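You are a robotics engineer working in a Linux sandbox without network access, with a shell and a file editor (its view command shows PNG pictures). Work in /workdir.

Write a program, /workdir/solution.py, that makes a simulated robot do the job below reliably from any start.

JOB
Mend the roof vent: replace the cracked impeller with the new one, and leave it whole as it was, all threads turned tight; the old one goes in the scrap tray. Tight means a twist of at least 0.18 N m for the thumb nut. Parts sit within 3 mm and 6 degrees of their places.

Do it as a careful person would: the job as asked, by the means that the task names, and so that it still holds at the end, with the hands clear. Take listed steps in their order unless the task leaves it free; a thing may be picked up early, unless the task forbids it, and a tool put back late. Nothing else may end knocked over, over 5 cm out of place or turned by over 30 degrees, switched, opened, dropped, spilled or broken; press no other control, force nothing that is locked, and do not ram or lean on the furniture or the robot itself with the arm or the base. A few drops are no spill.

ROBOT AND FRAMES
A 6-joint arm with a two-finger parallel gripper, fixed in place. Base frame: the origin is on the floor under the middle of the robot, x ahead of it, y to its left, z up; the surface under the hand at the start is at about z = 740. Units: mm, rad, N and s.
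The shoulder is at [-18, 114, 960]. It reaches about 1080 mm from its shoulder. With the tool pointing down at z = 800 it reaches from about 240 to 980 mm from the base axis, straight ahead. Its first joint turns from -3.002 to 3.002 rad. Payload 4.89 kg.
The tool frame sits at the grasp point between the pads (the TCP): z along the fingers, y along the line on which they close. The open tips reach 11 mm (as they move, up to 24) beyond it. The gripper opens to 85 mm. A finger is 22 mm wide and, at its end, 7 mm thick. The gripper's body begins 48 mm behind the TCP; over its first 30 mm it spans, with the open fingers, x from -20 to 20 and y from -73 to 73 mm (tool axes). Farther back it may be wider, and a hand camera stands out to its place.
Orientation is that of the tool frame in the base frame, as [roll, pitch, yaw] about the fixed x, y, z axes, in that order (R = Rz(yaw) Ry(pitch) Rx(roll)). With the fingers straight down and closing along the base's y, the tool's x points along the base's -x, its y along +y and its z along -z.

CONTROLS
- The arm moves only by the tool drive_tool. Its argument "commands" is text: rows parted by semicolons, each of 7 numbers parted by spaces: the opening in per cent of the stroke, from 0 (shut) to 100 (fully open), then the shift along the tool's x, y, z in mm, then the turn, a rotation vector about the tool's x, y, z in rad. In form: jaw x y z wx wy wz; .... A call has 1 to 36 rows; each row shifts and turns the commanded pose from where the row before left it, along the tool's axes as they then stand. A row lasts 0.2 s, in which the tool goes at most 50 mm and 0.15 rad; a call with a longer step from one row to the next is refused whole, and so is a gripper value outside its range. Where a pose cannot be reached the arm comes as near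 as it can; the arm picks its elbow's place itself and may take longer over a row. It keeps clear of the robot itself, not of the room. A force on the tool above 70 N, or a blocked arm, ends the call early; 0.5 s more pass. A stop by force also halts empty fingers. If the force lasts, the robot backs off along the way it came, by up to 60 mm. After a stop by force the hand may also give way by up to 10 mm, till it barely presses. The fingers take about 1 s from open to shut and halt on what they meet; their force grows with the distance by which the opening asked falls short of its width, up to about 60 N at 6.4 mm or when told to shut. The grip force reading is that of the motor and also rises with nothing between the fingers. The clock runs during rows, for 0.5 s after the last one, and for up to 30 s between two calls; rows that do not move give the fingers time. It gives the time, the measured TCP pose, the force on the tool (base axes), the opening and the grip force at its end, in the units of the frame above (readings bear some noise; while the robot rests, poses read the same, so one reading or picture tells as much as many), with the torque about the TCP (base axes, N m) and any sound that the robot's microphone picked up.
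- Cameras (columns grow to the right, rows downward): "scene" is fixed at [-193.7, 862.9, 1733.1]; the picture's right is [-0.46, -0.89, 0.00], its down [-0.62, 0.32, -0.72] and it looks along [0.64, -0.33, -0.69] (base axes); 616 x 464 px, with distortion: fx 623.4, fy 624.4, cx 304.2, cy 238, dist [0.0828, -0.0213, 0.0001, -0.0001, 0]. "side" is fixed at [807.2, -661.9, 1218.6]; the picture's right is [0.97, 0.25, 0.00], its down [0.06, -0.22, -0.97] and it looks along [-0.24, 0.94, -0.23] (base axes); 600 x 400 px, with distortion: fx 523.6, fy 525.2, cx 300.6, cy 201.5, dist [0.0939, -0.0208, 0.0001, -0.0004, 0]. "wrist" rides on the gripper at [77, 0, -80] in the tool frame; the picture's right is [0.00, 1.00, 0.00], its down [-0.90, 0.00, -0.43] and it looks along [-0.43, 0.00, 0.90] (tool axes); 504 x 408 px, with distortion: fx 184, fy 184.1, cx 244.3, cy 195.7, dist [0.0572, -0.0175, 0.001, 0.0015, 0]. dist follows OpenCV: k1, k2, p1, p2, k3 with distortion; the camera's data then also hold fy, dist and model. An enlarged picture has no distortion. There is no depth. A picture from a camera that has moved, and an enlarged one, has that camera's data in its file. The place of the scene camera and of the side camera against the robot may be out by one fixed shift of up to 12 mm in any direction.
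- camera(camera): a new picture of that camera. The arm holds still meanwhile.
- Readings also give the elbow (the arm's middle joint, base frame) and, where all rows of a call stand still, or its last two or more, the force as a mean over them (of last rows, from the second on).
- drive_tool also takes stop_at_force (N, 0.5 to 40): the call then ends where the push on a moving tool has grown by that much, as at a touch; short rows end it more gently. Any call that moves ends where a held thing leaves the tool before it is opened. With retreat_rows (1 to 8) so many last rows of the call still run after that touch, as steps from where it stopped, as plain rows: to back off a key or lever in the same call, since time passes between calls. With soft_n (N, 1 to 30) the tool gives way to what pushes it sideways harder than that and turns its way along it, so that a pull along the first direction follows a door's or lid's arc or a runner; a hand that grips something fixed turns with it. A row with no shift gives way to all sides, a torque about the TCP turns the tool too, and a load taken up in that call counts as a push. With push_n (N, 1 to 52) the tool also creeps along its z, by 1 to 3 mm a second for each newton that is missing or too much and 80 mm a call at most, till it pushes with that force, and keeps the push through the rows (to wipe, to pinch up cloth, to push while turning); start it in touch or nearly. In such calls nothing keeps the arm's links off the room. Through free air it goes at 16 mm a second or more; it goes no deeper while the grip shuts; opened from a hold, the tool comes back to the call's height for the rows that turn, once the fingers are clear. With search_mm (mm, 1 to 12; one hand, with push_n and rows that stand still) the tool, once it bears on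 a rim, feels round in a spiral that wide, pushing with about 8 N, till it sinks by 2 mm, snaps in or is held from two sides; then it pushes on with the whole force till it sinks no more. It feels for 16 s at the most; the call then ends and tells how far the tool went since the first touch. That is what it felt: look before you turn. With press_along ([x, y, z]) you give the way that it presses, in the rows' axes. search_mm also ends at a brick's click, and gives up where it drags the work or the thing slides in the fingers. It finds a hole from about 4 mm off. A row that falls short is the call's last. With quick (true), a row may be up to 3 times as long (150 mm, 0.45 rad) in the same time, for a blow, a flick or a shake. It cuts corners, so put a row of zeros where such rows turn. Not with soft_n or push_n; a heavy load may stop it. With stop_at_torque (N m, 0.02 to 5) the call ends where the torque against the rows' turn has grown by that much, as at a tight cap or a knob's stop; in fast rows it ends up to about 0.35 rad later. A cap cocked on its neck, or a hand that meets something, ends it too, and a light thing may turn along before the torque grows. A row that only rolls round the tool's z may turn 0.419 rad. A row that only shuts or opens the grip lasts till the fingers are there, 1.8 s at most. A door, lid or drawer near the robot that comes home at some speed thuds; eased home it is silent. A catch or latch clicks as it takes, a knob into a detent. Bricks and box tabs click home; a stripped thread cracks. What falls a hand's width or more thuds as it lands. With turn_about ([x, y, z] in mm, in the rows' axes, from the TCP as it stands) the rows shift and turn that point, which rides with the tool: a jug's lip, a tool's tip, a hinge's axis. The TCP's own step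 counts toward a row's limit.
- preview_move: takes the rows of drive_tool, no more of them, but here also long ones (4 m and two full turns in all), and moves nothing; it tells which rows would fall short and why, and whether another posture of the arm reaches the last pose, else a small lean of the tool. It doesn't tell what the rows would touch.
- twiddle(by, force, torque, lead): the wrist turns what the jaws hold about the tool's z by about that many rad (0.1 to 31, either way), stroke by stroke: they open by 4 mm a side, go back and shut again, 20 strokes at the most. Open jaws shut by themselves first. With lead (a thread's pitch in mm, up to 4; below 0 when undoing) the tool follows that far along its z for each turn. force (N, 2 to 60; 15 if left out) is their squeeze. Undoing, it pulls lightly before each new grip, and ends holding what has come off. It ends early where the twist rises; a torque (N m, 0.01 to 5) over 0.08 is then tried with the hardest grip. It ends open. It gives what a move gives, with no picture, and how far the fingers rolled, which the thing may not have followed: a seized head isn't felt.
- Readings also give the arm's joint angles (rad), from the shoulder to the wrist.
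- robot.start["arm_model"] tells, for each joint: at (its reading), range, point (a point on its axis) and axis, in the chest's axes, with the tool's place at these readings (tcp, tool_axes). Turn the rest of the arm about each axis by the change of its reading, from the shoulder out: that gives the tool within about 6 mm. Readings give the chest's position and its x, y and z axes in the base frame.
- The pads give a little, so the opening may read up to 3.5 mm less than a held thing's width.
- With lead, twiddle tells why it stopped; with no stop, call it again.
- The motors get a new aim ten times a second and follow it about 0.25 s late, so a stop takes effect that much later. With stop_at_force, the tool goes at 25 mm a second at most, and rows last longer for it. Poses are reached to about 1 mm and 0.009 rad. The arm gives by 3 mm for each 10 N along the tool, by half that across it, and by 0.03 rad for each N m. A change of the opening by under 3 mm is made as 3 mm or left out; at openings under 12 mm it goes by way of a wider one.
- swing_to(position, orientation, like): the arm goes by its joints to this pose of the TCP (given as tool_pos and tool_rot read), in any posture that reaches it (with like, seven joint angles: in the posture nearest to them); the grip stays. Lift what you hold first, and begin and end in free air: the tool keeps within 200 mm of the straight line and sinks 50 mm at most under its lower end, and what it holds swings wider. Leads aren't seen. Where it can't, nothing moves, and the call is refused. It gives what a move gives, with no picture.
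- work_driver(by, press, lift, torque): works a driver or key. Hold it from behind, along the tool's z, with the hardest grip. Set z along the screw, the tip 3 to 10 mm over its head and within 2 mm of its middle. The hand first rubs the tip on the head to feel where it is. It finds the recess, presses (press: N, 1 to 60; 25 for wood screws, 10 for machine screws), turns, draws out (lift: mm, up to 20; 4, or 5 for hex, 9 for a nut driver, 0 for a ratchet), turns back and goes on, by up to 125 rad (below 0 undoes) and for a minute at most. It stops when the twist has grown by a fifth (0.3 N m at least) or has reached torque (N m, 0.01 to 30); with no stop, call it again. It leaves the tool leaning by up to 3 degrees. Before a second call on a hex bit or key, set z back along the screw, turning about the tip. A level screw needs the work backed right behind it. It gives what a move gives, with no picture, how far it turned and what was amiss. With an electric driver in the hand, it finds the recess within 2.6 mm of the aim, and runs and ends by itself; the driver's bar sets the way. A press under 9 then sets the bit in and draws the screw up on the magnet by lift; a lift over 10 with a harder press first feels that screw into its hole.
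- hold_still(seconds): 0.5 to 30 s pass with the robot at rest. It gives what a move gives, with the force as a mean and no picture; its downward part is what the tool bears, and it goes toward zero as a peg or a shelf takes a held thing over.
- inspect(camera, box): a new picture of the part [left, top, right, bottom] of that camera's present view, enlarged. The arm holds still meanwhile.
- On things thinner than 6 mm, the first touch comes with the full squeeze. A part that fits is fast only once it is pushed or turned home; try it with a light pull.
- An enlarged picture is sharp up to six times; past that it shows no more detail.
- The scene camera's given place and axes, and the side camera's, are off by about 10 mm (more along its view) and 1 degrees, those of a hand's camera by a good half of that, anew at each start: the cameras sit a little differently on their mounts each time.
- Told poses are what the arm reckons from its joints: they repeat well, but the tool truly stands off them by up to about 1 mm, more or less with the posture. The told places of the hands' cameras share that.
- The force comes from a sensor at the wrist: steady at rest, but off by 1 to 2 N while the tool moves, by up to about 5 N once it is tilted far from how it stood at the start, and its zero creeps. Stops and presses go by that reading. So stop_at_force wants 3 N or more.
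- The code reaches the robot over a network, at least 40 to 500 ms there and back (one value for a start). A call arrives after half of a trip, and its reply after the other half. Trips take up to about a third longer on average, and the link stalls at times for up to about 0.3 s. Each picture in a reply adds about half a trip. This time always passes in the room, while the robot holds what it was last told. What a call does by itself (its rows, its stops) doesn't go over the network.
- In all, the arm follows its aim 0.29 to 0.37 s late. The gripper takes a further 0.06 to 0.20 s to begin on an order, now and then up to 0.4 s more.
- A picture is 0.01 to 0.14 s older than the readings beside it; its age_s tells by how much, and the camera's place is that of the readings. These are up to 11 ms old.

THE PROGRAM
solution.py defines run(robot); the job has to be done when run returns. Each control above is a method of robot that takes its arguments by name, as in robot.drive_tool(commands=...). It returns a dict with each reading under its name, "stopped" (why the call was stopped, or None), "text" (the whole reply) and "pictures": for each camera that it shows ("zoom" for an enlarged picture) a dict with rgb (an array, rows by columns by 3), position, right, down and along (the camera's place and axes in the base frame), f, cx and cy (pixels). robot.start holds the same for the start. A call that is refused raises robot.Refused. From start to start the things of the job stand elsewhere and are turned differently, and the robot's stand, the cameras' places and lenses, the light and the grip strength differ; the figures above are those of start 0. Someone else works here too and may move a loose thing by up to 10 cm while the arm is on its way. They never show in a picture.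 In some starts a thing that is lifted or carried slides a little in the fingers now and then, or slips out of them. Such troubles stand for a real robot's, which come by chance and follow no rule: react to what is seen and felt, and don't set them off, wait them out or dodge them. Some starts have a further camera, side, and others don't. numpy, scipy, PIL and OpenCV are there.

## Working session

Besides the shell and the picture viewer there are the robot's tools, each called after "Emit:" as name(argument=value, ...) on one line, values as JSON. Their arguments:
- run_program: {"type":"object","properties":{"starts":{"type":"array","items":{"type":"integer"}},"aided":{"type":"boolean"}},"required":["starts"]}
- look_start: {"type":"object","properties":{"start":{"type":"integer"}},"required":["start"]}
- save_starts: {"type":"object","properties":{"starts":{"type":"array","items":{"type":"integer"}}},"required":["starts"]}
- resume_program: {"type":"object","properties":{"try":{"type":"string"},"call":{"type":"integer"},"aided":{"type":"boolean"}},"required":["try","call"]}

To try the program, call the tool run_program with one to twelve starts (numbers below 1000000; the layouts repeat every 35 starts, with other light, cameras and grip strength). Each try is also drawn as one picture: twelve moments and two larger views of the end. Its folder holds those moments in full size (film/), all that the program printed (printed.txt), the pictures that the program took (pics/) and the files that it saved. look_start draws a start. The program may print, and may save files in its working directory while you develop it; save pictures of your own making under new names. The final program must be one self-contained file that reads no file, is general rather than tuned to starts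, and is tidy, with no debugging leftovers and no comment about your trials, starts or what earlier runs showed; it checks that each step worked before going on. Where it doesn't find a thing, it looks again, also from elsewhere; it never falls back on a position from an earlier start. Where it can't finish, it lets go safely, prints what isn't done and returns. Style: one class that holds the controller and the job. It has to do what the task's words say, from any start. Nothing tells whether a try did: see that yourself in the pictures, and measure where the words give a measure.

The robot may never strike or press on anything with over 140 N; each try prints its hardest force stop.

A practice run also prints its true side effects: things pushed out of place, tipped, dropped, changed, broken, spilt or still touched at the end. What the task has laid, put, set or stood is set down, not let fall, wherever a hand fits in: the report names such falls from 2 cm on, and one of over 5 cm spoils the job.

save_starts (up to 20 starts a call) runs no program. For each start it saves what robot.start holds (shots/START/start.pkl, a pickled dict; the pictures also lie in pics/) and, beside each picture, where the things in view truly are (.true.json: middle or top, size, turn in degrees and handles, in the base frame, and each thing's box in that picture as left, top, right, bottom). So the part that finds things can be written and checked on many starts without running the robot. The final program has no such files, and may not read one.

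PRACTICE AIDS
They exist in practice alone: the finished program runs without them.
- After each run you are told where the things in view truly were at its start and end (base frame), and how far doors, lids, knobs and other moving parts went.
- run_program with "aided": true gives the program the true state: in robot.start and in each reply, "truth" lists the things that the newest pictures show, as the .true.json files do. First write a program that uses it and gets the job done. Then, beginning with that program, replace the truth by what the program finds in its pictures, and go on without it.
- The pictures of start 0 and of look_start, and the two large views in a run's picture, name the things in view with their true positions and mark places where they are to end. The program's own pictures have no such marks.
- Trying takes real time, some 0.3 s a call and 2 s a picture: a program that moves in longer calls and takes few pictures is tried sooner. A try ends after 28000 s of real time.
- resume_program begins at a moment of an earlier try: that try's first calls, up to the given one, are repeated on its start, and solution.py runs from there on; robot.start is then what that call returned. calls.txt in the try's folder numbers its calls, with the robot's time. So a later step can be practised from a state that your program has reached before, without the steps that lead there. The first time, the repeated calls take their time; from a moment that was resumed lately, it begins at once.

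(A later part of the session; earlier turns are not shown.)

Emit:
run_program(starts=[14,15,16,17,18,19,20,21,22,23], aided=true)

```text
start 14: the program ran to its end; ended at 530 s after 339 calls; force stops 1, the hardest at 86 N; side effects: none; picture: runs/021_start14/film.png
truly, at the start (base frame, mm): new impeller middle [543.0, 783.0, 759.0], turned -122.0 degrees; vent cowl middle [633.0, 612.0, 831.0], turned -45.0 degrees; cracked impeller middle [634.0, 611.0, 795.0], turned -45.0 degrees; scrap top [760.0, 470.0, 744.0], turned -45.0 degrees
truly, at the end (base frame, mm): new impeller middle [543.0, 783.0, 759.0], turned -122.0 degrees; thumb nut middle [596.0, 598.0, 772.0], turned -48.0 degrees; vent cowl middle [374.0, 584.0, 782.0], turned -30.0 degrees; cracked impeller middle [634.0, 611.0, 795.0], turned -27.0 degrees; scrap top [760.0, 470.0, 744.0], turned -45.0 degrees; scrap tray middle [760.0, 470.0, 755.0], turned -45.0 degrees; lock collar middle [827.0, 318.0, 748.0], turned -45.0 degrees; lock collar middle [874.0, 365.0, 748.0], turned -45.0 degrees; red valve middle [887.0, 264.0, 779.0], turned -45.0 degrees; yellow valve middle [925.0, 303.0, 779.0], turned -45.0 degrees; lock collar middle [921.0, 412.0, 748.0], turned -45.0 degrees; blue valve middle [963.0, 341.0, 779.0], turned -45.0 degrees; valve holder middle [948.0, 325.0, 751.0], turned -45.0 degrees
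[39 t70.4] DROP cowl tool rel [ -77. -123.  188.] -> [([-33.0, -39.0, 81.0], 33)]
[39 t75.6] Setback: the cowl slipped out of the fingers
[48 t88.8] Taking the cowl again
[57 t97.8] DROP cowl tool rel [-246.  -44.  134.] -> [([-260.0, -28.0, 42.0], 0)]
[57 t104.3] Setback: the cowl slipped out of the fingers
[145 t264.1] DROP thumb nut tool rel [-25. -32. 126.] -> [([-38.0, -14.0, 32.0], 52)]
[145 t269.7] Setback: the thumb nut slipped out of the fingers
[188 t324.8] Setback: the thumb nut is nowhere to be seen
[211 t363.2] Setback: the arm was stopped: stopped in row 3: the force on the tool passed its limit at 86 N (the readings are from after the stop); the commanded pose is now the measured one
[255 t417.3] Setback: a place is out of reach
[298 t473.9] Setback: the thumb nut is nowhere to be seen
[339 t525.4] Setback: a place is out of reach
[339 t525.4] FAILED the thumb nut did not get to its place

start 15: the program ran to its end; ended at 571 s after 357 calls; force stops 0; side effects: rv nut on the floor; picture: runs/021_start15/film.png
truly, at the start (base frame, mm): new impeller middle [462.0, 673.0, 759.0], turned 98.0 degrees; vent cowl middle [668.0, 647.0, 831.0], turned -45.0 degrees; cracked impeller middle [669.0, 646.0, 795.0], turned -45.0 degrees; scrap top [795.0, 506.0, 744.0], turned -45.0 degrees
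truly, at the end (base frame, mm): new impeller middle [462.0, 673.0, 759.0], turned 98.0 degrees; vent cowl middle [668.0, 327.0, 782.0], turned -66.0 degrees; cracked impeller middle [669.0, 646.0, 795.0], turned -45.0 degrees; scrap top [795.0, 506.0, 744.0], turned -45.0 degrees; scrap tray middle [795.0, 506.0, 755.0], turned -45.0 degrees; lock collar middle [863.0, 354.0, 748.0], turned -45.0 degrees; lock collar middle [909.0, 401.0, 748.0], turned -45.0 degrees; red valve middle [922.0, 300.0, 779.0], turned -45.0 degrees; yellow valve middle [960.0, 338.0, 779.0], turned -45.0 degrees; lock collar middle [956.0, 447.0, 748.0], turned -45.0 degrees; blue valve middle [998.0, 377.0, 779.0], turned -45.0 degrees; valve holder middle [983.0, 361.0, 751.0], turned -45.0 degrees
[41 t74.2] DROP cowl tool rel [-53. -67. 188.] -> [([1.0, -0.0, 92.0], 0)]
[41 t78.8] Setback: the cowl slipped out of the fingers
[56 t99.9] Taking the cowl again
[154 t289.8] Setback: the thumb nut slipped out of the fingers
[196 t340.7] Setback: the thumb nut is nowhere to be seen
[237 t396.6] Setback: the thumb nut is nowhere to be seen
[276 t453.2] Setback: a place is out of reach
[318 t513.2] Setback: a place is out of reach
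[357 t567.5] Setback: a place is out of reach
[357 t567.5] FAILED the thumb nut did not get to its place

start 16: the program ran to its end; ended at 674 s after 344 calls; force stops 0; side effects: none; picture: runs/021_start16/film.png
truly, at the start (base frame, mm): new impeller middle [386.0, 663.0, 759.0], turned 98.0 degrees; vent cowl middle [598.0, 647.0, 831.0], turned -45.0 degrees; cracked impeller middle [598.0, 646.0, 795.0], turned -45.0 degrees; scrap top [725.0, 506.0, 744.0], turned -45.0 degrees
truly, at the end (base frame, mm): new impeller middle [386.0, 663.0, 759.0], turned 98.0 degrees; thumb nut middle [446.0, 767.0, 747.0], turned -27.0 degrees; vent cowl middle [499.0, 430.0, 782.0], turned -54.0 degrees; cracked impeller middle [621.0, 633.0, 799.0], turned 29.0 degrees; scrap top [725.0, 506.0, 744.0], turned -45.0 degrees; scrap tray middle [725.0, 506.0, 755.0], turned -45.0 degrees; lock collar middle [792.0, 354.0, 748.0], turned -45.0 degrees; red valve middle [851.0, 300.0, 779.0], turned -45.0 degrees; lock collar middle [839.0, 400.0, 748.0], turned -45.0 degrees; yellow valve middle [890.0, 338.0, 779.0], turned -45.0 degrees; lock collar middle [885.0, 447.0, 748.0], turned -45.0 degrees; blue valve middle [928.0, 376.0, 779.0], turned -45.0 degrees; valve holder middle [912.0, 361.0, 751.0], turned -45.0 degrees; lock collar middle [932.0, 494.0, 748.0], turned -45.0 degrees; green valve middle [966.0, 414.0, 779.0], turned -45.0 degrees
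[39 t69.2] DROP cowl tool rel [-100. -215.  135.] -> [([-99.0, -217.0, 42.0], 0)]
[39 t75.9] Setback: the cowl slipped out of the fingers
[143 t265.7] DROP cracked impeller tool rel [ -0.  -1. 146.] -> [([1.0, -1.0, 55.0], 0)]
[143 t270.2] Setback: the cracked impeller slipped out of the fingers
[148 t275.9] Taking the cracked impeller again
[160 t289.9] DROP cracked impeller tool rel [ 64. -72. 146.] -> [([23.0, -14.0, 59.0], 66)]
[160 t294.7] Setback: the cracked impeller slipped out of the fingers
[209 t382.0] Setback: the cracked impeller is nowhere to be seen
[254 t477.5] Setback: the cracked impeller is nowhere to be seen
[299 t570.6] Setback: the cracked impeller is nowhere to be seen
[344 t661.0] Setback: the cracked impeller is nowhere to be seen
[344 t661.0] FAILED the cracked impeller did not get to its place

start 17: the program ran to its end; ended at 624 s after 416 calls; force stops 0; side effects: none; picture: runs/021_start17/film.png
truly, at the start (base frame, mm): new impeller middle [286.0, 524.0, 759.0], turned 40.0 degrees; vent cowl middle [527.0, 576.0, 831.0], turned -45.0 degrees; cracked impeller middle [528.0, 575.0, 795.0], turned -45.0 degrees; scrap top [654.0, 435.0, 744.0], turned -45.0 degrees
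truly, at the end (base frame, mm): new impeller middle [528.0, 577.0, 795.0], turned 27.0 degrees; thumb nut middle [501.0, 605.0, 788.0], turned -60.0 degrees; vent cowl middle [392.0, 385.0, 782.0], turned -50.0 degrees; cracked impeller middle [656.0, 432.0, 763.0], turned -64.0 degrees; scrap top [654.0, 435.0, 744.0], turned -45.0 degrees; scrap tray middle [654.0, 435.0, 755.0], turned -45.0 degrees; lock collar middle [721.0, 283.0, 748.0], turned -45.0 degrees; red valve middle [781.0, 229.0, 779.0], turned -45.0 degrees; lock collar middle [768.0, 330.0, 748.0], turned -45.0 degrees; yellow valve middle [819.0, 267.0, 779.0], turned -45.0 degrees; lock collar middle [815.0, 376.0, 748.0], turned -45.0 degrees; blue valve middle [857.0, 305.0, 779.0], turned -45.0 degrees; valve holder middle [841.0, 290.0, 751.0], turned -45.0 degrees; lock collar middle [861.0, 423.0, 748.0], turned -45.0 degrees; green valve middle [895.0, 344.0, 779.0], turned -45.0 degrees
[41 t68.3] DROP cowl tool rel [-131. -193.  134.] -> [([-135.0, -192.0, 42.0], 0)]
[41 t73.0] Setback: the cowl slipped out of the fingers
[130 t226.4] DROP thumb nut tool rel [-109.   91.  127.] -> [([-90.0, 81.0, 7.0], 0)]
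[130 t233.9] Setback: the thumb nut slipped out of the fingers
[151 t262.5] DROP cracked impeller tool rel [ -0.   0. 144.] -> [([1.0, -2.0, 55.0], 0)]
[151 t267.6] Setback: the cracked impeller slipped out of the fingers
[156 t273.2] Taking the cracked impeller again
[210 t363.0] DROP thumb nut tool rel [  1.   0. 127.] -> [([-26.0, 28.0, 48.0], 114)]
[210 t369.6] Setback: the thumb nut slipped out of the fingers
[249 t413.5] Setback: a place is out of reach
[294 t470.8] Setback: a place is out of reach
[333 t519.2] Setback: a place is out of reach
[373 t567.7] Setback: a place is out of reach
[416 t621.9] Setback: a place is out of reach
[416 t621.9] FAILED the thumb nut did not get to its place

start 18: the program ran to its end; ended at 623 s after 285 calls; force stops 0; side effects: none; picture: runs/021_start18/film.png
truly, at the start (base frame, mm): new impeller middle [503.0, 812.0, 759.0], turned 122.0 degrees; vent cowl middle [598.0, 647.0, 831.0], turned -45.0 degrees; cracked impeller middle [598.0, 646.0, 795.0], turned -45.0 degrees; scrap top [725.0, 506.0, 744.0], turned -45.0 degrees
truly, at the end (base frame, mm): new impeller middle [597.0, 648.0, 795.0], turned 98.0 degrees; vent cowl middle [598.0, 647.0, 831.0], turned -40.0 degrees; cracked impeller middle [727.0, 502.0, 763.0], turned -58.0 degrees; scrap top [725.0, 506.0, 744.0], turned -45.0 degrees; scrap tray middle [725.0, 506.0, 755.0], turned -45.0 degrees; lock collar middle [792.0, 354.0, 748.0], turned -45.0 degrees
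[39 t74.8] DROP cowl tool rel [-123. -196.  136.] -> [([-125.0, -203.0, 42.0], 0)]
[39 t82.4] Setback: the cowl slipped out of the fingers
[127 t257.8] DROP thumb nut tool rel [-121.   52.  127.] -> [([-181.0, 135.0, 7.0], 0)]
[127 t265.6] Setback: the thumb nut slipped out of the fingers
[285 t623.3] done

start 19: the program ran to its end; ended at 688 s after 379 calls; force stops 2, the hardest at 70 N; side effects: wm base is still touched; picture: runs/021_start19/film.png
truly, at the start (base frame, mm): new impeller middle [431.0, 769.0, 759.0], turned -136.0 degrees; vent cowl middle [527.0, 576.0, 831.0], turned -45.0 degrees; cracked impeller middle [528.0, 575.0, 795.0], turned -45.0 degrees; scrap top [654.0, 435.0, 744.0], turned -45.0 degrees
truly, at the end (base frame, mm): new impeller middle [526.0, 577.0, 795.0], turned 161.0 degrees; thumb nut middle [518.0, 607.0, 771.0], turned -145.0 degrees; vent cowl middle [394.0, 388.0, 782.0], turned -50.0 degrees; cracked impeller middle [655.0, 431.0, 763.0], turned -60.0 degrees; scrap top [654.0, 435.0, 744.0], turned -45.0 degrees; bowl seal middle [1039.0, 219.0, 773.0], turned -45.0 degrees; manifold board middle [983.0, 65.0, 773.0], turned -44.0 degrees; gauge holder middle [1089.0, 170.0, 757.0], turned -45.0 degrees; pressure gauge middle [1095.0, 164.0, 769.0], turned -45.0 degrees; port stopper middle [1144.0, 115.0, 764.0], turned -45.0 degrees; valve holder middle [841.0, 290.0, 751.0], turned -45.0 degrees; blue valve middle [857.0, 305.0, 779.0], turned -45.0 degrees; yellow valve middle [819.0, 267.0, 779.0], turned -45.0 degrees; green valve middle [895.0, 344.0, 779.0], turned -45.0 degrees; red valve middle [781.0, 229.0, 779.0], turned -45.0 degrees; leaflet middle [1237.0,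 317.0, 873.0], turned -45.0 degrees
[34 t70.7] Setback: the cowl slipped out of the fingers
[38 t76.0] Taking the cowl again
[140 t268.3] DROP thumb nut tool rel [-149.   85.   71.] -> [([-147.0, 85.0, 7.0], 0)]
[140 t278.7] Setback: the thumb nut slipped out of the fingers
[184 t348.9] DROP new impeller tool rel [-17.  33. 147.] -> [([-47.0, 108.0, 23.0], 10)]
[184 t354.4] Setback: the new impeller slipped out of the fingers
[190 t365.4] Taking the new impeller again
[201 t377.5] DROP new impeller tool rel [  1.  -1. 134.] -> [([-1.0, 0.0, 55.0], 0)]
[201 t383.9] Setback: the new impeller slipped out of the fingers
[218 t406.9] DROP thumb nut tool rel [ -4.   3. 128.] -> [([-9.0, 30.0, 31.0], 90)]
[218 t415.5] Setback: the thumb nut slipped out of the fingers
[241 t454.9] Setback: the arm did not get to its goal
[268 t498.9] Setback: the arm did not get to its goal
[293 t539.4] Setback: the arm did not get to its goal
[341 t620.4] Setback: the arm was stopped: stopped in row 26: the force on the tool passed its limit at 70 N (the readings are from after the stop); the commanded pose is now the measured one
[379 t687.6] Setback: the arm was stopped: stopped in row 28: the force on the tool passed its limit at 70 N (the readings are from after the stop); the commanded pose is now the measured one
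[379 t687.6] FAILED the thumb nut did not get to its place

start 20: the program ran to its end; ended at 1245 s after 567 calls; force stops 0; side effects: none; picture: runs/021_start20/film.png
truly, at the start (base frame, mm): new impeller middle [436.0, 768.0, 759.0], turned -18.0 degrees; vent cowl middle [598.0, 647.0, 831.0], turned -45.0 degrees; cracked impeller middle [598.0, 646.0, 795.0], turned -45.0 degrees; scrap top [725.0, 506.0, 744.0], turned -45.0 degrees
truly, at the end (base frame, mm): 
[126 t256.1] DROP thumb nut tool rel [-92. -45. 127.] -> [([-115.0, -62.0, 6.0], 180)]
[126 t263.7] Setback: the thumb nut slipped out of the fingers
[158 t311.4] DROP cracked impeller tool rel [  0.  -1. 145.] -> [([2.0, -2.0, 56.0], 0)]
[158 t316.9] Setback: the cracked impeller slipped out of the fingers
[163 t323.8] Taking the cracked impeller again
[173 t337.5] DROP cracked impeller tool rel [ -0.  -1. 146.] -> [([2.0, -2.0, 56.0], 0)]
[173 t343.4] Setback: the cracked impeller slipped out of the fingers
[178 t350.2] Taking the cracked impeller again
[190 t365.8] DROP cracked impeller tool rel [ 128. -144.  130.] -> [([131.0, -145.0, 24.0], 0)]
[190 t373.9] Setback: the cracked impeller slipped out of the fingers
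[211 t405.2] DROP new impeller tool rel [  1.   1. 149.] -> [([-88.0, 65.0, 24.0], 9)]
[211 t411.6] Setback: the new impeller slipped out of the fingers
[220 t428.7] Taking the new impeller again
[294 t615.2] Setback: the thumb nut did not take its thread
[310 t647.8] Taking the thumb nut again
[318 t668.9] Setback: the thumb nut did not go onto the vent
[336 t704.8] Taking the thumb nut again
[394 t847.3] Setback: the thumb nut did not take its thread
[410 t880.1] Taking the thumb nut again
[478 t1037.0] Setback: the thumb nut did not take its thread
[494 t1070.1] Taking the thumb nut again
[547 t1204.9] Setback: the thumb nut did not take its thread
[567 t1243.8] Taking the thumb nut again
[567 t1243.8] FAILED the thumb nut did not get to its place

start 21: the program ran to its end; ended at 283 s after 154 calls; force stops 0; side effects: rv cowl on the floor; picture: runs/021_start21/film.png
truly, at the start (base frame, mm): new impeller middle [544.0, 712.0, 759.0], turned -81.0 degrees; vent cowl middle [633.0, 541.0, 831.0], turned -45.0 degrees; cracked impeller middle [634.0, 540.0, 795.0], turned -45.0 degrees; scrap top [760.0, 400.0, 744.0], turned -45.0 degrees; lock collar middle [827.0, 248.0, 748.0], turned -45.0 degrees; red valve middle [887.0, 194.0, 779.0], turned -45.0 degrees
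truly, at the end (base frame, mm): new impeller middle [544.0, 712.0, 759.0], turned -81.0 degrees; thumb nut middle [633.0, 541.0, 821.0], turned -45.0 degrees; vent cowl middle [142.0, 943.0, 43.0], turned -119.0 degrees; cracked impeller middle [634.0, 540.0, 795.0], turned -45.0 degrees; scrap top [760.0, 400.0, 744.0], turned -45.0 degrees; scrap tray middle [760.0, 400.0, 755.0], turned -45.0 degrees; lock collar middle [827.0, 248.0, 748.0], turned -45.0 degrees; lock collar middle [874.0, 295.0, 748.0], turned -45.0 degrees; red valve middle [887.0, 194.0, 779.0], turned -45.0 degrees; yellow valve middle [925.0, 232.0, 779.0], turned -45.0 degrees; lock collar middle [921.0, 341.0, 748.0], turned -45.0 degrees; blue valve middle [963.0, 270.0, 779.0], turned -45.0 degrees; valve holder middle [947.0, 255.0, 751.0], turned -45.0 degrees
[39 t73.7] DROP cowl tool rel [-118. -155.  188.] -> [([-502.0, 398.0, -698.0], 149)]
[39 t79.7] Setback: the cowl slipped out of the fingers
[62 t117.2] Setback: the cowl is nowhere to be seen
[85 t157.8] Setback: the cowl is nowhere to be seen
[108 t198.2] Setback: the cowl is nowhere to be seen
[131 t239.1] Setback: the cowl is nowhere to be seen
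[154 t279.6] Setback: the cowl is nowhere to be seen
[154 t279.6] FAILED the cowl did not get to its place

start 22: the program ran to its end; ended at 530 s after 285 calls; force stops 0; side effects: none; picture: runs/021_start22/film.png
truly, at the start (base frame, mm): new impeller middle [385.0, 648.0, 759.0], turned 76.0 degrees; vent cowl middle [598.0, 576.0, 831.0], turned -45.0 degrees; cracked impeller middle [598.0, 575.0, 795.0], turned -45.0 degrees; scrap top [725.0, 435.0, 744.0], turned -45.0 degrees
truly, at the end (base frame, mm): new impeller middle [623.0, 570.0, 804.0], turned -99.0 degrees; thumb nut middle [398.0, 528.0, 747.0], turned -32.0 degrees; vent cowl middle [489.0, 418.0, 782.0], turned -45.0 degrees; cracked impeller middle [727.0, 431.0, 763.0], turned -58.0 degrees; scrap top [725.0, 435.0, 744.0], turned -45.0 degrees; scrap tray middle [725.0, 435.0, 755.0], turned -45.0 degrees; lock collar middle [792.0, 283.0, 748.0], turned -45.0 degrees; lock collar middle [839.0, 330.0, 748.0], turned -45.0 degrees; red valve middle [851.0, 229.0, 779.0], turned -45.0 degrees; yellow valve middle [890.0, 267.0, 779.0], turned -45.0 degrees; lock collar middle [885.0, 376.0, 748.0], turned -45.0 degrees; blue valve middle [928.0, 305.0, 779.0], turned -45.0 degrees; valve holder middle [912.0, 290.0, 751.0], turned -45.0 degrees
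[41 t70.1] DROP cowl tool rel [-152. -172.  149.] -> [([-108.0, -158.0, 42.0], 0)]
[41 t76.0] Setback: the cowl slipped out of the fingers
[173 t309.7] DROP new impeller tool rel [ -0.   0. 149.] -> [([-132.0, 29.0, 23.0], 10)]
[173 t315.2] Setback: the new impeller slipped out of the fingers
[182 t329.2] Taking the new impeller again
[191 t338.1] DROP new impeller tool rel [  1.  -0. 148.] -> [([25.0, -15.0, 81.0], 95)]
[191 t344.2] Setback: the new impeller slipped out of the fingers
[214 t387.0] Setback: the new impeller is nowhere to be seen
[237 t432.9] Setback: the new impeller is nowhere to be seen
[260 t479.0] Setback: the new impeller is nowhere to be seen
[285 t527.5] Setback: the new impeller is nowhere to be seen
[285 t527.5] FAILED the new impeller did not get to its place

start 23: the program ran to its end; ended at 531 s after 331 calls; force stops 0; side effects: none; picture: runs/021_start23/film.png
truly, at the start (base frame, mm): new impeller middle [432.0, 525.0, 759.0], turned 85.0 degrees; vent cowl middle [598.0, 647.0, 831.0], turned -45.0 degrees; cracked impeller middle [598.0, 646.0, 795.0], turned -45.0 degrees; scrap top [725.0, 506.0, 744.0], turned -45.0 degrees
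truly, at the end (base frame, mm): new impeller middle [432.0, 525.0, 759.0], turned 85.0 degrees; thumb nut middle [592.0, 680.0, 771.0], turned -92.0 degrees; vent cowl middle [561.0, 430.0, 782.0], turned -58.0 degrees; cracked impeller middle [599.0, 646.0, 795.0], turned -57.0 degrees; scrap top [725.0, 506.0, 744.0], turned -45.0 degrees; scrap tray middle [725.0, 506.0, 755.0], turned -45.0 degrees; lock collar middle [792.0, 354.0, 748.0], turned -45.0 degrees; red valve middle [851.0, 300.0, 779.0], turned -45.0 degrees; lock collar middle [839.0, 400.0, 748.0], turned -45.0 degrees; yellow valve middle [890.0, 338.0, 779.0], turned -45.0 degrees; lock collar middle [885.0, 447.0, 748.0], turned -45.0 degrees; blue valve middle [928.0, 376.0, 779.0], turned -45.0 degrees; valve holder middle [912.0, 361.0, 751.0], turned -45.0 degrees; lock collar middle [932.0, 494.0, 748.0], turned -45.0 degrees; green valve middle [966.0, 414.0, 779.0], turned -45.0 degrees
[42 t78.7] DROP cowl tool rel [ -35. -267.  189.] -> [([-37.0, -217.0, 42.0], 0)]
[42 t85.1] Setback: the cowl slipped out of the fingers
[136 t261.6] DROP thumb nut tool rel [-43.  25. 127.] -> [([-6.0, 33.0, 31.0], 90)]
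[136 t268.0] Setback: the thumb nut slipped out of the fingers
[175 t316.6] Setback: the thumb nut is nowhere to be seen
[213 t367.5] Setback: the thumb nut is nowhere to be seen
[254 t420.6] Setback: the thumb nut is nowhere to be seen
[292 t471.9] Setback: the thumb nut is nowhere to be seen
[331 t523.6] Setback: the thumb nut is nowhere to be seen
[331 t523.6] FAILED the thumb nut did not get to its place
```

```bash
cd /workdir; grep -B7 -A4 'thumb nut slipped' runs/021_start15/log.txt | cut -c1-235; echo; grep -B3 'passed its limit' runs/021_start14/log.txt runs/021_start19/log.txt -h | cut -c1-220; grep -B4 -A1 'Setback: the cowl slipped' runs/021_start19/log.txt | cut -c1-220
```

```text
148 t278.8 unscrew/resists/rest [666.6, 648.1, 847.9] [-3.14, 0.004, 0.227] F [1.2, 0.0, -1.1] Tz -0.02 w 27.4
149 t280.2 unscrew/resists/nudge [666.6, 648.2, 849.4] [-3.14, 0.004, 0.227] F [0.8, 0.0, -0.8] Tz -0.01 w 27.4
150 t281.7 unscrew/resists/nudge [666.7, 648.0, 851.0] [-3.14, 0.004, 0.227] F [0.5, 0.0, -0.9] Tz -0.01 w 27.4
151 t283.1 unscrew/resists/nudge [666.6, 648.3, 853.2] [-3.14, 0.004, 0.227] F [0.4, -0.1, -0.8] Tz -0.01 w 27.4
152 t284.5 unscrew/resists/nudge [666.8, 648.2, 854.2] [-3.14, 0.004, 0.227] F [0.5, -0.3, -1.0] Tz -0.02 w 27.4
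153 t286.2 take/rise/move [666.3, 647.7, 866.8] [-3.14, 0.004, 0.227] F [0.3, 0.4, -1.2] Tz -0.02 w 27.4
154 t289.8 park/travel/move [618.0, 580.7, 866.5] [3.14, 0.002, -1.173] F [0.6, 0.2, 0.0] Tz -0.02 w 0.0 stopped in row 14: the held thing left the tool; the commanded pose is now 
PRINT Setback: the thumb nut slipped out of the fingers
155 t291.5 let_go/rise/move [617.9, 580.7, 866.4] [3.14, 0.002, -1.171] F [0.5, 0.1, -0.1] Tz -0.01 w 0.0 heard: thud, thud, thud, thud
156 t293.3 bring/find/jaws [617.9, 580.7, 866.4] [3.14, 0.002, -1.171] F [0.7, 0.1, -0.1] Tz -0.01 w 43.9
157 t296.8 examine/travel/move [618.7, 580.5, 811.0] [-3.14, 0.002, -2.206] F [0.2, -0.1, 0.4] Tz 0.0 w 43.9
  MATCH#18 158 thumb nut wrist held=False guess [618.58 580.91 753.4 ] -> None cpu 0.2 TRUE [-256.0, -222.0] 13.0 tilt 180 yaw 126.0

  MATCH#51 208 thumb nut wrist held=False guess [1007.08  253.04  753.1 ] -> q 0.58 n 87 [1077.06  195.41  718.64] tilt 31.0 yaw 0.0 cpu 0.3 TRUE [596.0, 598.0] 789.0 tilt 52 yaw -48.0
209 t360.4 examine/travel/move [1074.0, 185.1, 810.0] [2.78, 0.681, -2.915] F [-14.6, 2.3, 45.9] Tz -0.53 w 42.9
210 t361.9 travel/move/rest [1074.0, 185.1, 809.9] [2.78, 0.681, -2.915] F [-14.5, 2.3, 46.1] Tz -0.55 w 42.9
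211 t363.2 examine/travel/move [1076.5, 183.1, 806.8] [2.822, 0.674, -2.904] F [-0.8, -2.3, 0.9] Tz 0.07 w 44.4 stops so far: 1, the hardest at 86 N stopped in row 3: the force on the tool passed its limit at 86 N (the r
PRINT Setback: the arm was stopped: stopped in row 3: the force on the tool passed its limit at 86 N (the readings are from after the stop); the commanded pose is now the measured one
--
  MATCH#64 337 thumb nut wrist held=False guess [688.7  341.85 752.6 ] -> None cpu 0.3 TRUE [518.0, 607.0] 791.0 tilt 90 yaw -145.0
  MATCH#65 338 thumb nut wrist held=False guess [712.7  365.85 752.6 ] -> None cpu 0.3 TRUE [518.0, 607.0] 791.0 tilt 90 yaw -145.0
  MATCH#66 340 thumb nut scene held=False guess [944.7  169.85 752.6 ] -> q 0.59 n 98 [995.12 154.24 673.3 ] tilt 1.0 yaw -0.0 cpu 0.4 TRUE [518.0, 607.0] 791.0 tilt 90 yaw -145.0
341 t620.4 examine/travel/move [990.8, 155.1, 780.9] [-3.138, 0.196, -3.122] F [-0.2, 1.2, 1.9] Tz -0.02 w 43.9 stops so far: 1, the hardest at 70 N stopped in row 26: the force on the tool passed its limit at 70 N (the 
PRINT Setback: the arm was stopped: stopped in row 26: the force on the tool passed its limit at 70 N (the readings are from after the stop); the commanded pose is now the measured one
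--
  MATCH#82 375 thumb nut wrist held=False guess [520.7  641.85 752.6 ] -> None cpu 0.3 TRUE [518.0, 607.0] 791.0 tilt 90 yaw -145.0
  MATCH#83 376 thumb nut wrist held=False guess [688.7  341.85 752.6 ] -> None cpu 0.3 TRUE [518.0, 607.0] 791.0 tilt 90 yaw -145.0
  MATCH#84 378 thumb nut scene held=False guess [944.7  169.85 752.6 ] -> q 0.59 n 103 [996.15 153.62 672.38] tilt 1.0 yaw -0.0 cpu 0.4 TRUE [518.0, 607.0] 791.0 tilt 90 yaw -145.0
379 t687.6 examine/travel/move [997.2, 154.2, 760.7] [-3.106, 0.21, -3.105] F [2.2, 4.5, 1.2] Tz 0.03 w 48.8 stops so far: 2, the hardest at 70 N stopped in row 28: the force on the tool passed its limit at 70 N (the rea
PRINT Setback: the arm was stopped: stopped in row 28: the force on the tool passed its limit at 70 N (the readings are from after the stop); the commanded pose is now the measured one
31 t64.8 take/pull_off/rest [527.6, 576.6, 877.0] [3.14, -0.002, -2.431] F [1.3, -1.7, 0.7] Tz -0.03 w 29.9
32 t67.0 take/pull_off/nudge [527.6, 576.6, 877.0] [3.14, -0.002, -2.431] F [4.8, 1.8, -13.2] Tz 0.01 w 29.9
33 t69.0 take/pull_off/nudge [527.1, 577.0, 890.9] [3.138, -0.002, -2.43] F [-0.2, 1.0, -0.7] Tz -0.02 w 29.9 heard: pop
34 t70.7 take/rise/move [527.0, 577.0, 928.4] [3.138, -0.002, -2.43] F [0.0, 0.6, 0.4] Tz 0.01 w 0.0 stopped in row 5: the held thing left the tool; the commanded pose is now t
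PRINT Setback: the cowl slipped out of the fingers
35 t72.4 let_go/rise/move [527.0, 577.0, 928.2] [3.138, -0.002, -2.43] F [-0.3, 0.5, 0.2] Tz 0.0 w 0.0
```

View /workdir/runs/021_start14/film.png

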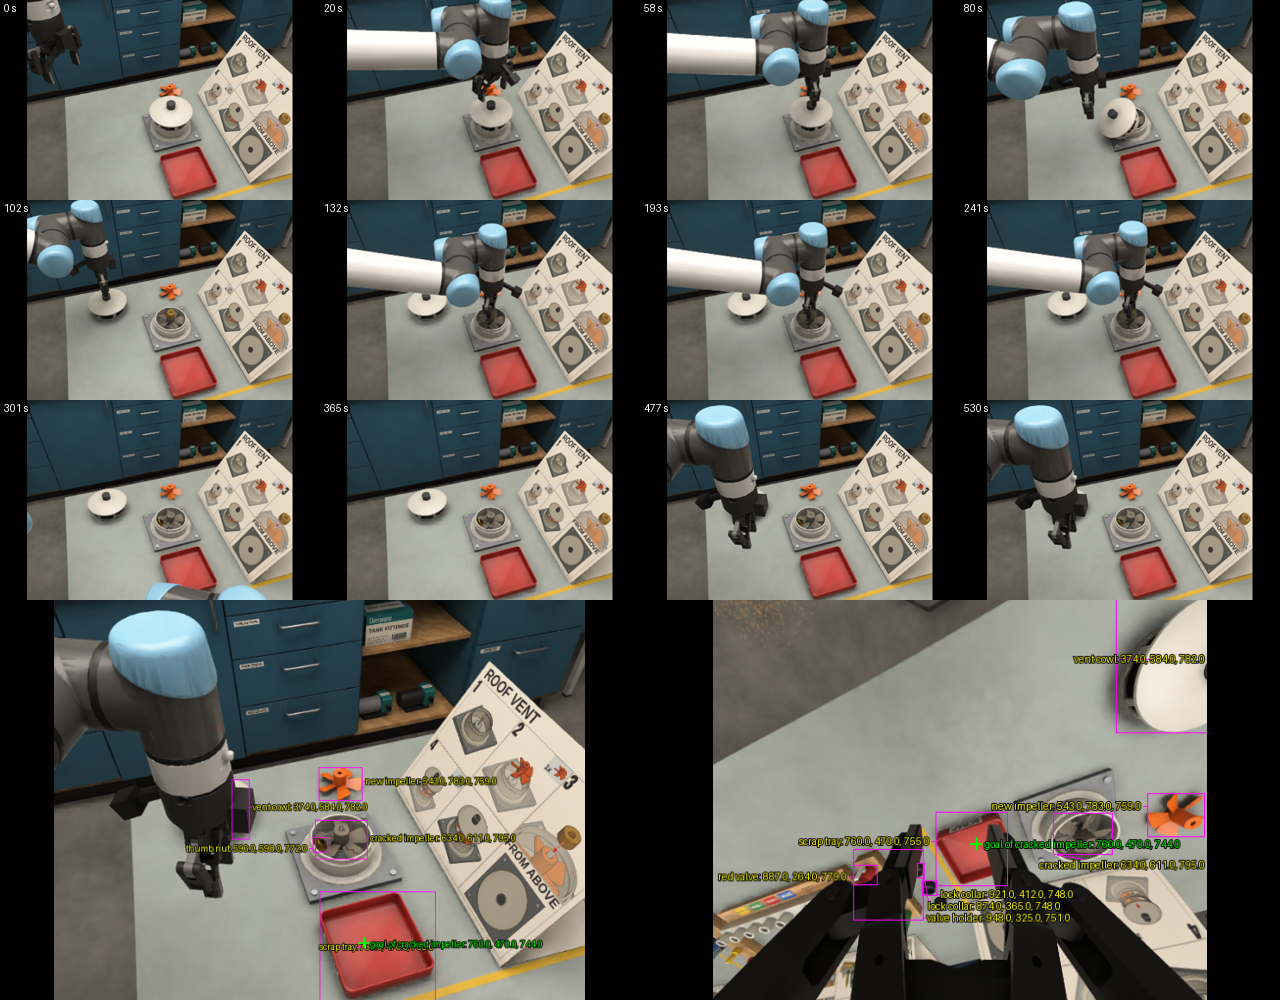

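```bash
cd /workdir; grep -E 'MATCH.*thumb' runs/021_start20/log.txt | cut -c1-200 | head -8; grep -E 'start_thread' runs/021_start20/log.txt | cut -c1-150 | head -24; grep -h -A8 'DROP' runs/021_start{14,23,17,16,22}/log.txt | grep MATCH | cut -c1-190; grep -l 'change \[ 0.13  0.67' runs/020*/log.txt
```

```text
  MATCH#12 50 thumb nut wrist held=False guess [596.42 647.81 826.5 ] -> q 0.93 n 142 [596.41 647.95 826.4 ] tilt 0.7 yaw 0.0 cpu 0.2 TRUE [598.0, 647.0] 827.0 tilt 0 yaw -45.0
  MATCH#13 130 thumb nut wrist held=False guess [505.07 602.61 752.5 ] -> None cpu 0.2 TRUE [481.0, 586.0] 753.0 tilt 180 yaw 172.0
  MATCH#14 133 thumb nut wrist held=False guess [831.07 312.61 752.5 ] -> None cpu 0.2 TRUE [481.0, 586.0] 753.0 tilt 180 yaw 172.0
  MATCH#15 134 thumb nut wrist held=False guess [375.07 968.61 752.5 ] -> None cpu 0.3 TRUE [481.0, 586.0] 753.0 tilt 180 yaw 172.0
  MATCH#16 135 thumb nut wrist held=False guess [ 439.07 1036.61  752.5 ] -> None cpu 0.3 TRUE [481.0, 586.0] 753.0 tilt 180 yaw 172.0
  MATCH#17 136 thumb nut wrist held=False guess [731.07 392.61 752.5 ] -> None cpu 0.2 TRUE [481.0, 586.0] 753.0 tilt 180 yaw 172.0
  MATCH#18 139 thumb nut wrist held=False guess [479.07 584.61 752.5 ] -> q 0.63 n 98 [480.2  586.32 749.51] tilt 0.5 yaw -0.0 cpu 0.3 TRUE [481.0, 586.0] 753.0 tilt 180 yaw 172.0
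  MATCH#19 141 thumb nut wrist held=False guess [480.2  586.32 749.51] -> q 0.68 n 105 [476.58 583.5  760.29] tilt 0.3 yaw -0.0 cpu 0.3 TRUE [481.0, 586.0] 753.0 tilt 180 yaw 172.0
245 t487.8 start_thread/lower_onto_vent/move [591.5, 646.8, 847.9] [3.139, 0.002, 0.18] F [-0.6, -0.2, -0.7] Tz 0.02 w 27.8
246 t489.4 start_thread/lower_onto_vent/feel [591.6, 646.7, 847.9] [3.139, 0.002, 0.18] F [-0.6, -0.4, 0.1] Tz 0.01 w 27.8 stopped in row 3: the force
247 t497.2 screw_on/start_thread/lower_onto_vent [595.6, 647.4, 838.2] [3.14, 0.003, 0.18] F [-0.5, -0.8, 1.0] Tz 0.02 w 27.8 the tool went since the 
248 t499.0 start_thread/lower_onto_vent/feel [595.6, 647.4, 838.2] [3.14, 0.003, 0.18] F [-0.8, -0.4, 0.1] Tz 0.02 w 27.8 stopped in row 2: the force 
249 t500.6 start_thread/bear_down/rest [595.6, 647.4, 838.2] [3.14, 0.003, 0.18] F [-0.9, -0.5, 0.2] Tz 0.02 w 27.8
250 t502.1 start_thread/bear_down/nudge [595.6, 647.4, 838.2] [3.14, 0.003, 0.18] F [-0.6, -0.5, 2.4] Tz 0.02 w 27.8
251 t503.8 start_thread/bear_down/nudge [595.4, 647.3, 837.8] [3.138, 0.005, 0.18] F [-1.0, -0.3, 0.2] Tz 0.0 w 27.4
252 t505.4 start_thread/bear_down/nudge [595.6, 647.3, 837.0] [3.138, 0.005, 0.18] F [-0.8, -0.1, 2.3] Tz 0.02 w 27.4
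253 t506.9 start_thread/bear_down/nudge [595.6, 647.3, 837.0] [3.138, 0.005, 0.18] F [-0.9, -0.2, 4.2] Tz 0.02 w 27.4
254 t515.1 screw_on/start_thread/spin [596.6, 647.1, 836.4] [-3.138, 0.005, 1.44] F [-1.0, -0.3, 3.1] Tz 0.03 w 27.4
255 t516.5 screw_on/start_thread/spin [596.4, 647.0, 836.4] [-3.138, 0.005, 1.164] F [-0.3, 0.3, 2.6] Tz 0.03 w 27.4
256 t518.1 screw_on/start_thread/nudge [596.3, 646.9, 836.4] [-3.138, 0.005, 1.168] F [-0.4, -0.6, -0.2] Tz 0.01 w 27.4
257 t519.7 start_thread/resists/rest [596.4, 647.0, 836.4] [-3.138, 0.005, 1.168] F [-0.5, -0.1, -0.3] Tz 0.01 w 27.4
258 t521.3 start_thread/resists/nudge [596.3, 647.0, 838.2] [-3.138, 0.005, 1.168] F [-0.9, -0.1, -0.9] Tz 0.0 w 27.4
259 t522.9 start_thread/resists/nudge [596.2, 646.9, 840.1] [-3.138, 0.005, 1.168] F [-0.9, 0.1, -1.1] Tz 0.0 w 27.4
260 t524.5 start_thread/resists/nudge [596.2, 647.1, 841.8] [-3.138, 0.005, 1.168] F [-0.7, -0.2, -1.4] Tz -0.01 w 27.4
261 t526.1 start_thread/resists/nudge [596.3, 646.8, 842.9] [-3.138, 0.005, 1.168] F [-0.6, -0.1, -1.2] Tz -0.01 w 27.4
262 t534.3 screw_on/start_thread/spin [596.0, 648.2, 842.7] [3.138, 0.004, -0.138] F [-0.8, -0.9, -0.7] Tz 0.0 w 27.4
263 t535.9 screw_on/start_thread/spin [596.0, 647.9, 843.0] [3.136, 0.003, 0.279] F [-1.0, -1.0, -0.6] Tz 0.01 w 27.4
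264 t538.4 screw_on/start_thread/feel [595.8, 647.8, 836.3] [3.138, 0.003, 0.278] F [-0.5, -0.1, 0.2] Tz 0.01 w 27.4 stopped in row 7: the force on th
265 t539.9 start_thread/bear_down/rest [595.8, 647.8, 836.3] [3.138, 0.003, 0.278] F [-0.6, -0.7, -0.2] Tz 0.02 w 27.4
266 t541.5 start_thread/bear_down/nudge [595.8, 647.8, 836.3] [3.138, 0.003, 0.278] F [-0.8, -0.2, 2.3] Tz 0.01 w 27.4
267 t543.1 start_thread/bear_down/nudge [595.8, 647.8, 836.3] [3.138, 0.003, 0.278] F [-0.7, -0.8, 2.4] Tz 0.02 w 27.4
268 t544.7 start_thread/bear_down/nudge [595.8, 647.8, 836.3] [3.14, 0.004, 0.278] F [-1.2, -1.0, 4.0] Tz 0.03 w 27.4
  MATCH#10 43 cowl wrist held=False guess [556.73 488.36 825.1 ] -> None cpu 0.2 TRUE [601.0, 573.0] 901.0 tilt 33 yaw -44.0
  MATCH#11 46 cowl wrist held=False guess [606.73 570.36 825.1 ] -> q 0.58 n 122 [587.84 555.2  854.96] tilt 27.6 yaw 0.6 cpu 0.4 TRUE [601.0, 573.0] 901.0 tilt 33 yaw -44.0
  MATCH#13 61 cowl wrist held=False guess [389.17 567.73 825.1 ] -> q 0.97 n 169 [374.34 584.16 824.92] tilt 0.1 yaw 6.5 cpu 0.2 TRUE [374.0, 584.0] 825.0 tilt 0 yaw -30.0
  MATCH#14 63 cowl wrist held=False guess [374.34 584.16 824.92] -> q 0.97 n 180 [374.17 584.29 824.97] tilt 0.1 yaw 6.5 cpu 0.2 TRUE [374.0, 584.0] 825.0 tilt 0 yaw -30.0
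  MATCH#16 149 thumb nut wrist held=False guess [609.08 579.04 827.1 ] -> None cpu 0.2 TRUE [596.0, 598.0] 789.0 tilt 52 yaw -48.0
  MATCH#17 152 thumb nut wrist held=False guess [999.08 273.04 753.1 ] -> None cpu 0.3 TRUE [596.0, 598.0] 789.0 tilt 52 yaw -48.0
  MATCH#10 46 cowl wrist held=False guess [563.67 379.17 824.8 ] -> q 0.55 n 82 [552.13 416.27 829.36] tilt 22.4 yaw -14.8 cpu 0.4 TRUE [561.0, 430.0] 825.0 tilt 0 yaw -58.0
  MATCH#11 48 cowl wrist held=False guess [552.13 416.27 829.36] -> q 0.98 n 192 [561.83 429.76 824.6 ] tilt 0.2 yaw -15.7 cpu 0.2 TRUE [561.0, 430.0] 825.0 tilt 0 yaw -58.0
  MATCH#14 140 thumb nut wrist held=False guess [554.44 670.85 826.8 ] -> None cpu 0.3 TRUE [592.0, 680.0] 790.0 tilt 90 yaw -92.0
  MATCH#15 143 thumb nut wrist held=False guess [976.44 396.85 752.8 ] -> None cpu 0.2 TRUE [592.0, 680.0] 790.0 tilt 90 yaw -92.0
  MATCH#11 45 cowl wrist held=False guess [395.85 384.65 825.3 ] -> q 0.96 n 181 [392.55 385.17 825.  ] tilt 0.0 yaw -6.6 cpu 0.2 TRUE [392.0, 385.0] 825.0 tilt 0 yaw -50.0
  MATCH#13 134 thumb nut wrist held=False guess [418.65 667.72 753.3 ] -> q 0.91 n 135 [437.32 658.79 753.14] tilt 0.7 yaw -174.8 cpu 0.2 TRUE [437.0, 658.0] 753.0 tilt 0 yaw 26.0
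  MATCH#14 136 thumb nut wrist held=False guess [437.23 658.73 753.3 ] -> q 0.89 n 137 [437.2  658.64 753.05] tilt 0.2 yaw -0.0 cpu 0.2 TRUE [437.0, 658.0] 753.0 tilt 0 yaw 26.0
  MATCH#16 155 cracked impeller wrist held=False guess [526.81 576.68 814.3 ] -> q 0.74 n 204 [527.1  576.92 814.3 ] tilt 0.4 yaw 21.4 cpu 1.9 TRUE [528.0, 575.0] 814.0 tilt 0 yaw -50.0
  MATCH#24 214 thumb nut wrist held=False guess [527.49 577.19 827.3 ] -> None cpu 0.2 TRUE [501.0, 605.0] 806.0 tilt 114 yaw -60.0
  MATCH#25 217 thumb nut wrist held=False guess [297.49 903.19 753.3 ] -> None cpu 0.3 TRUE [501.0, 605.0] 806.0 tilt 114 yaw -60.0
  MATCH#10 43 cowl wrist held=False guess [497.31 431.79 824.9 ] -> q 0.97 n 179 [499.44 430.61 824.99] tilt 0.0 yaw -9.1 cpu 0.2 TRUE [499.0, 430.0] 825.0 tilt 0 yaw -54.0
  MATCH#15 147 cracked impeller wrist held=False guess [597.33 646.86 813.9 ] -> q 0.77 n 198 [597.34 647.1  814.24] tilt 0.0 yaw 28.0 cpu 1.8 TRUE [599.0, 646.0] 814.0 tilt 0 yaw -44.0
  MATCH#16 164 cracked impeller wrist held=False guess [661.13 575.64 777.9 ] -> None cpu 0.2 TRUE [621.0, 633.0] 866.0 tilt 66 yaw 29.0
  MATCH#17 167 cracked impeller wrist held=False guess [627.13 665.64 777.9 ] -> None cpu 1.9 TRUE [621.0, 633.0] 866.0 tilt 66 yaw 29.0
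  MATCH#10 45 cowl wrist held=False guess [445.4  404.02 825.3 ] -> q 0.97 n 156 [488.69 417.62 824.92] tilt 0.1 yaw -4.7 cpu 0.3 TRUE [489.0, 418.0] 825.0 tilt 0 yaw -45.0
  MATCH#11 47 cowl wrist held=False guess [488.69 417.62 824.92] -> q 0.97 n 178 [488.84 417.96 824.98] tilt 0.1 yaw -4.7 cpu 0.2 TRUE [489.0, 418.0] 825.0 tilt 0 yaw -45.0
  MATCH#20 177 new impeller wrist held=False guess [597.2  575.95 814.3 ] -> None cpu 0.2 TRUE [465.0, 605.0] 792.0 tilt 10 yaw -81.0
  MATCH#21 180 new impeller wrist held=False guess [467.2  597.95 778.3 ] -> q 0.89 n 224 [462.31 607.33 781.57] tilt 9.9 yaw -9.1 cpu 0.5 TRUE [465.0, 605.0] 792.0 tilt 10 yaw -81.0
  MATCH#23 195 new impeller wrist held=False guess [597.58 576.26 814.3 ] -> None cpu 2.0 TRUE [623.0, 570.0] 864.0 tilt 73 yaw -99.0
  MATCH#24 198 new impeller wrist held=False guess [639.58 594.26 778.3 ] -> None cpu 2.0 TRUE [623.0, 570.0] 864.0 tilt 73 yaw -99.0
runs/020_start12/log.txt
```

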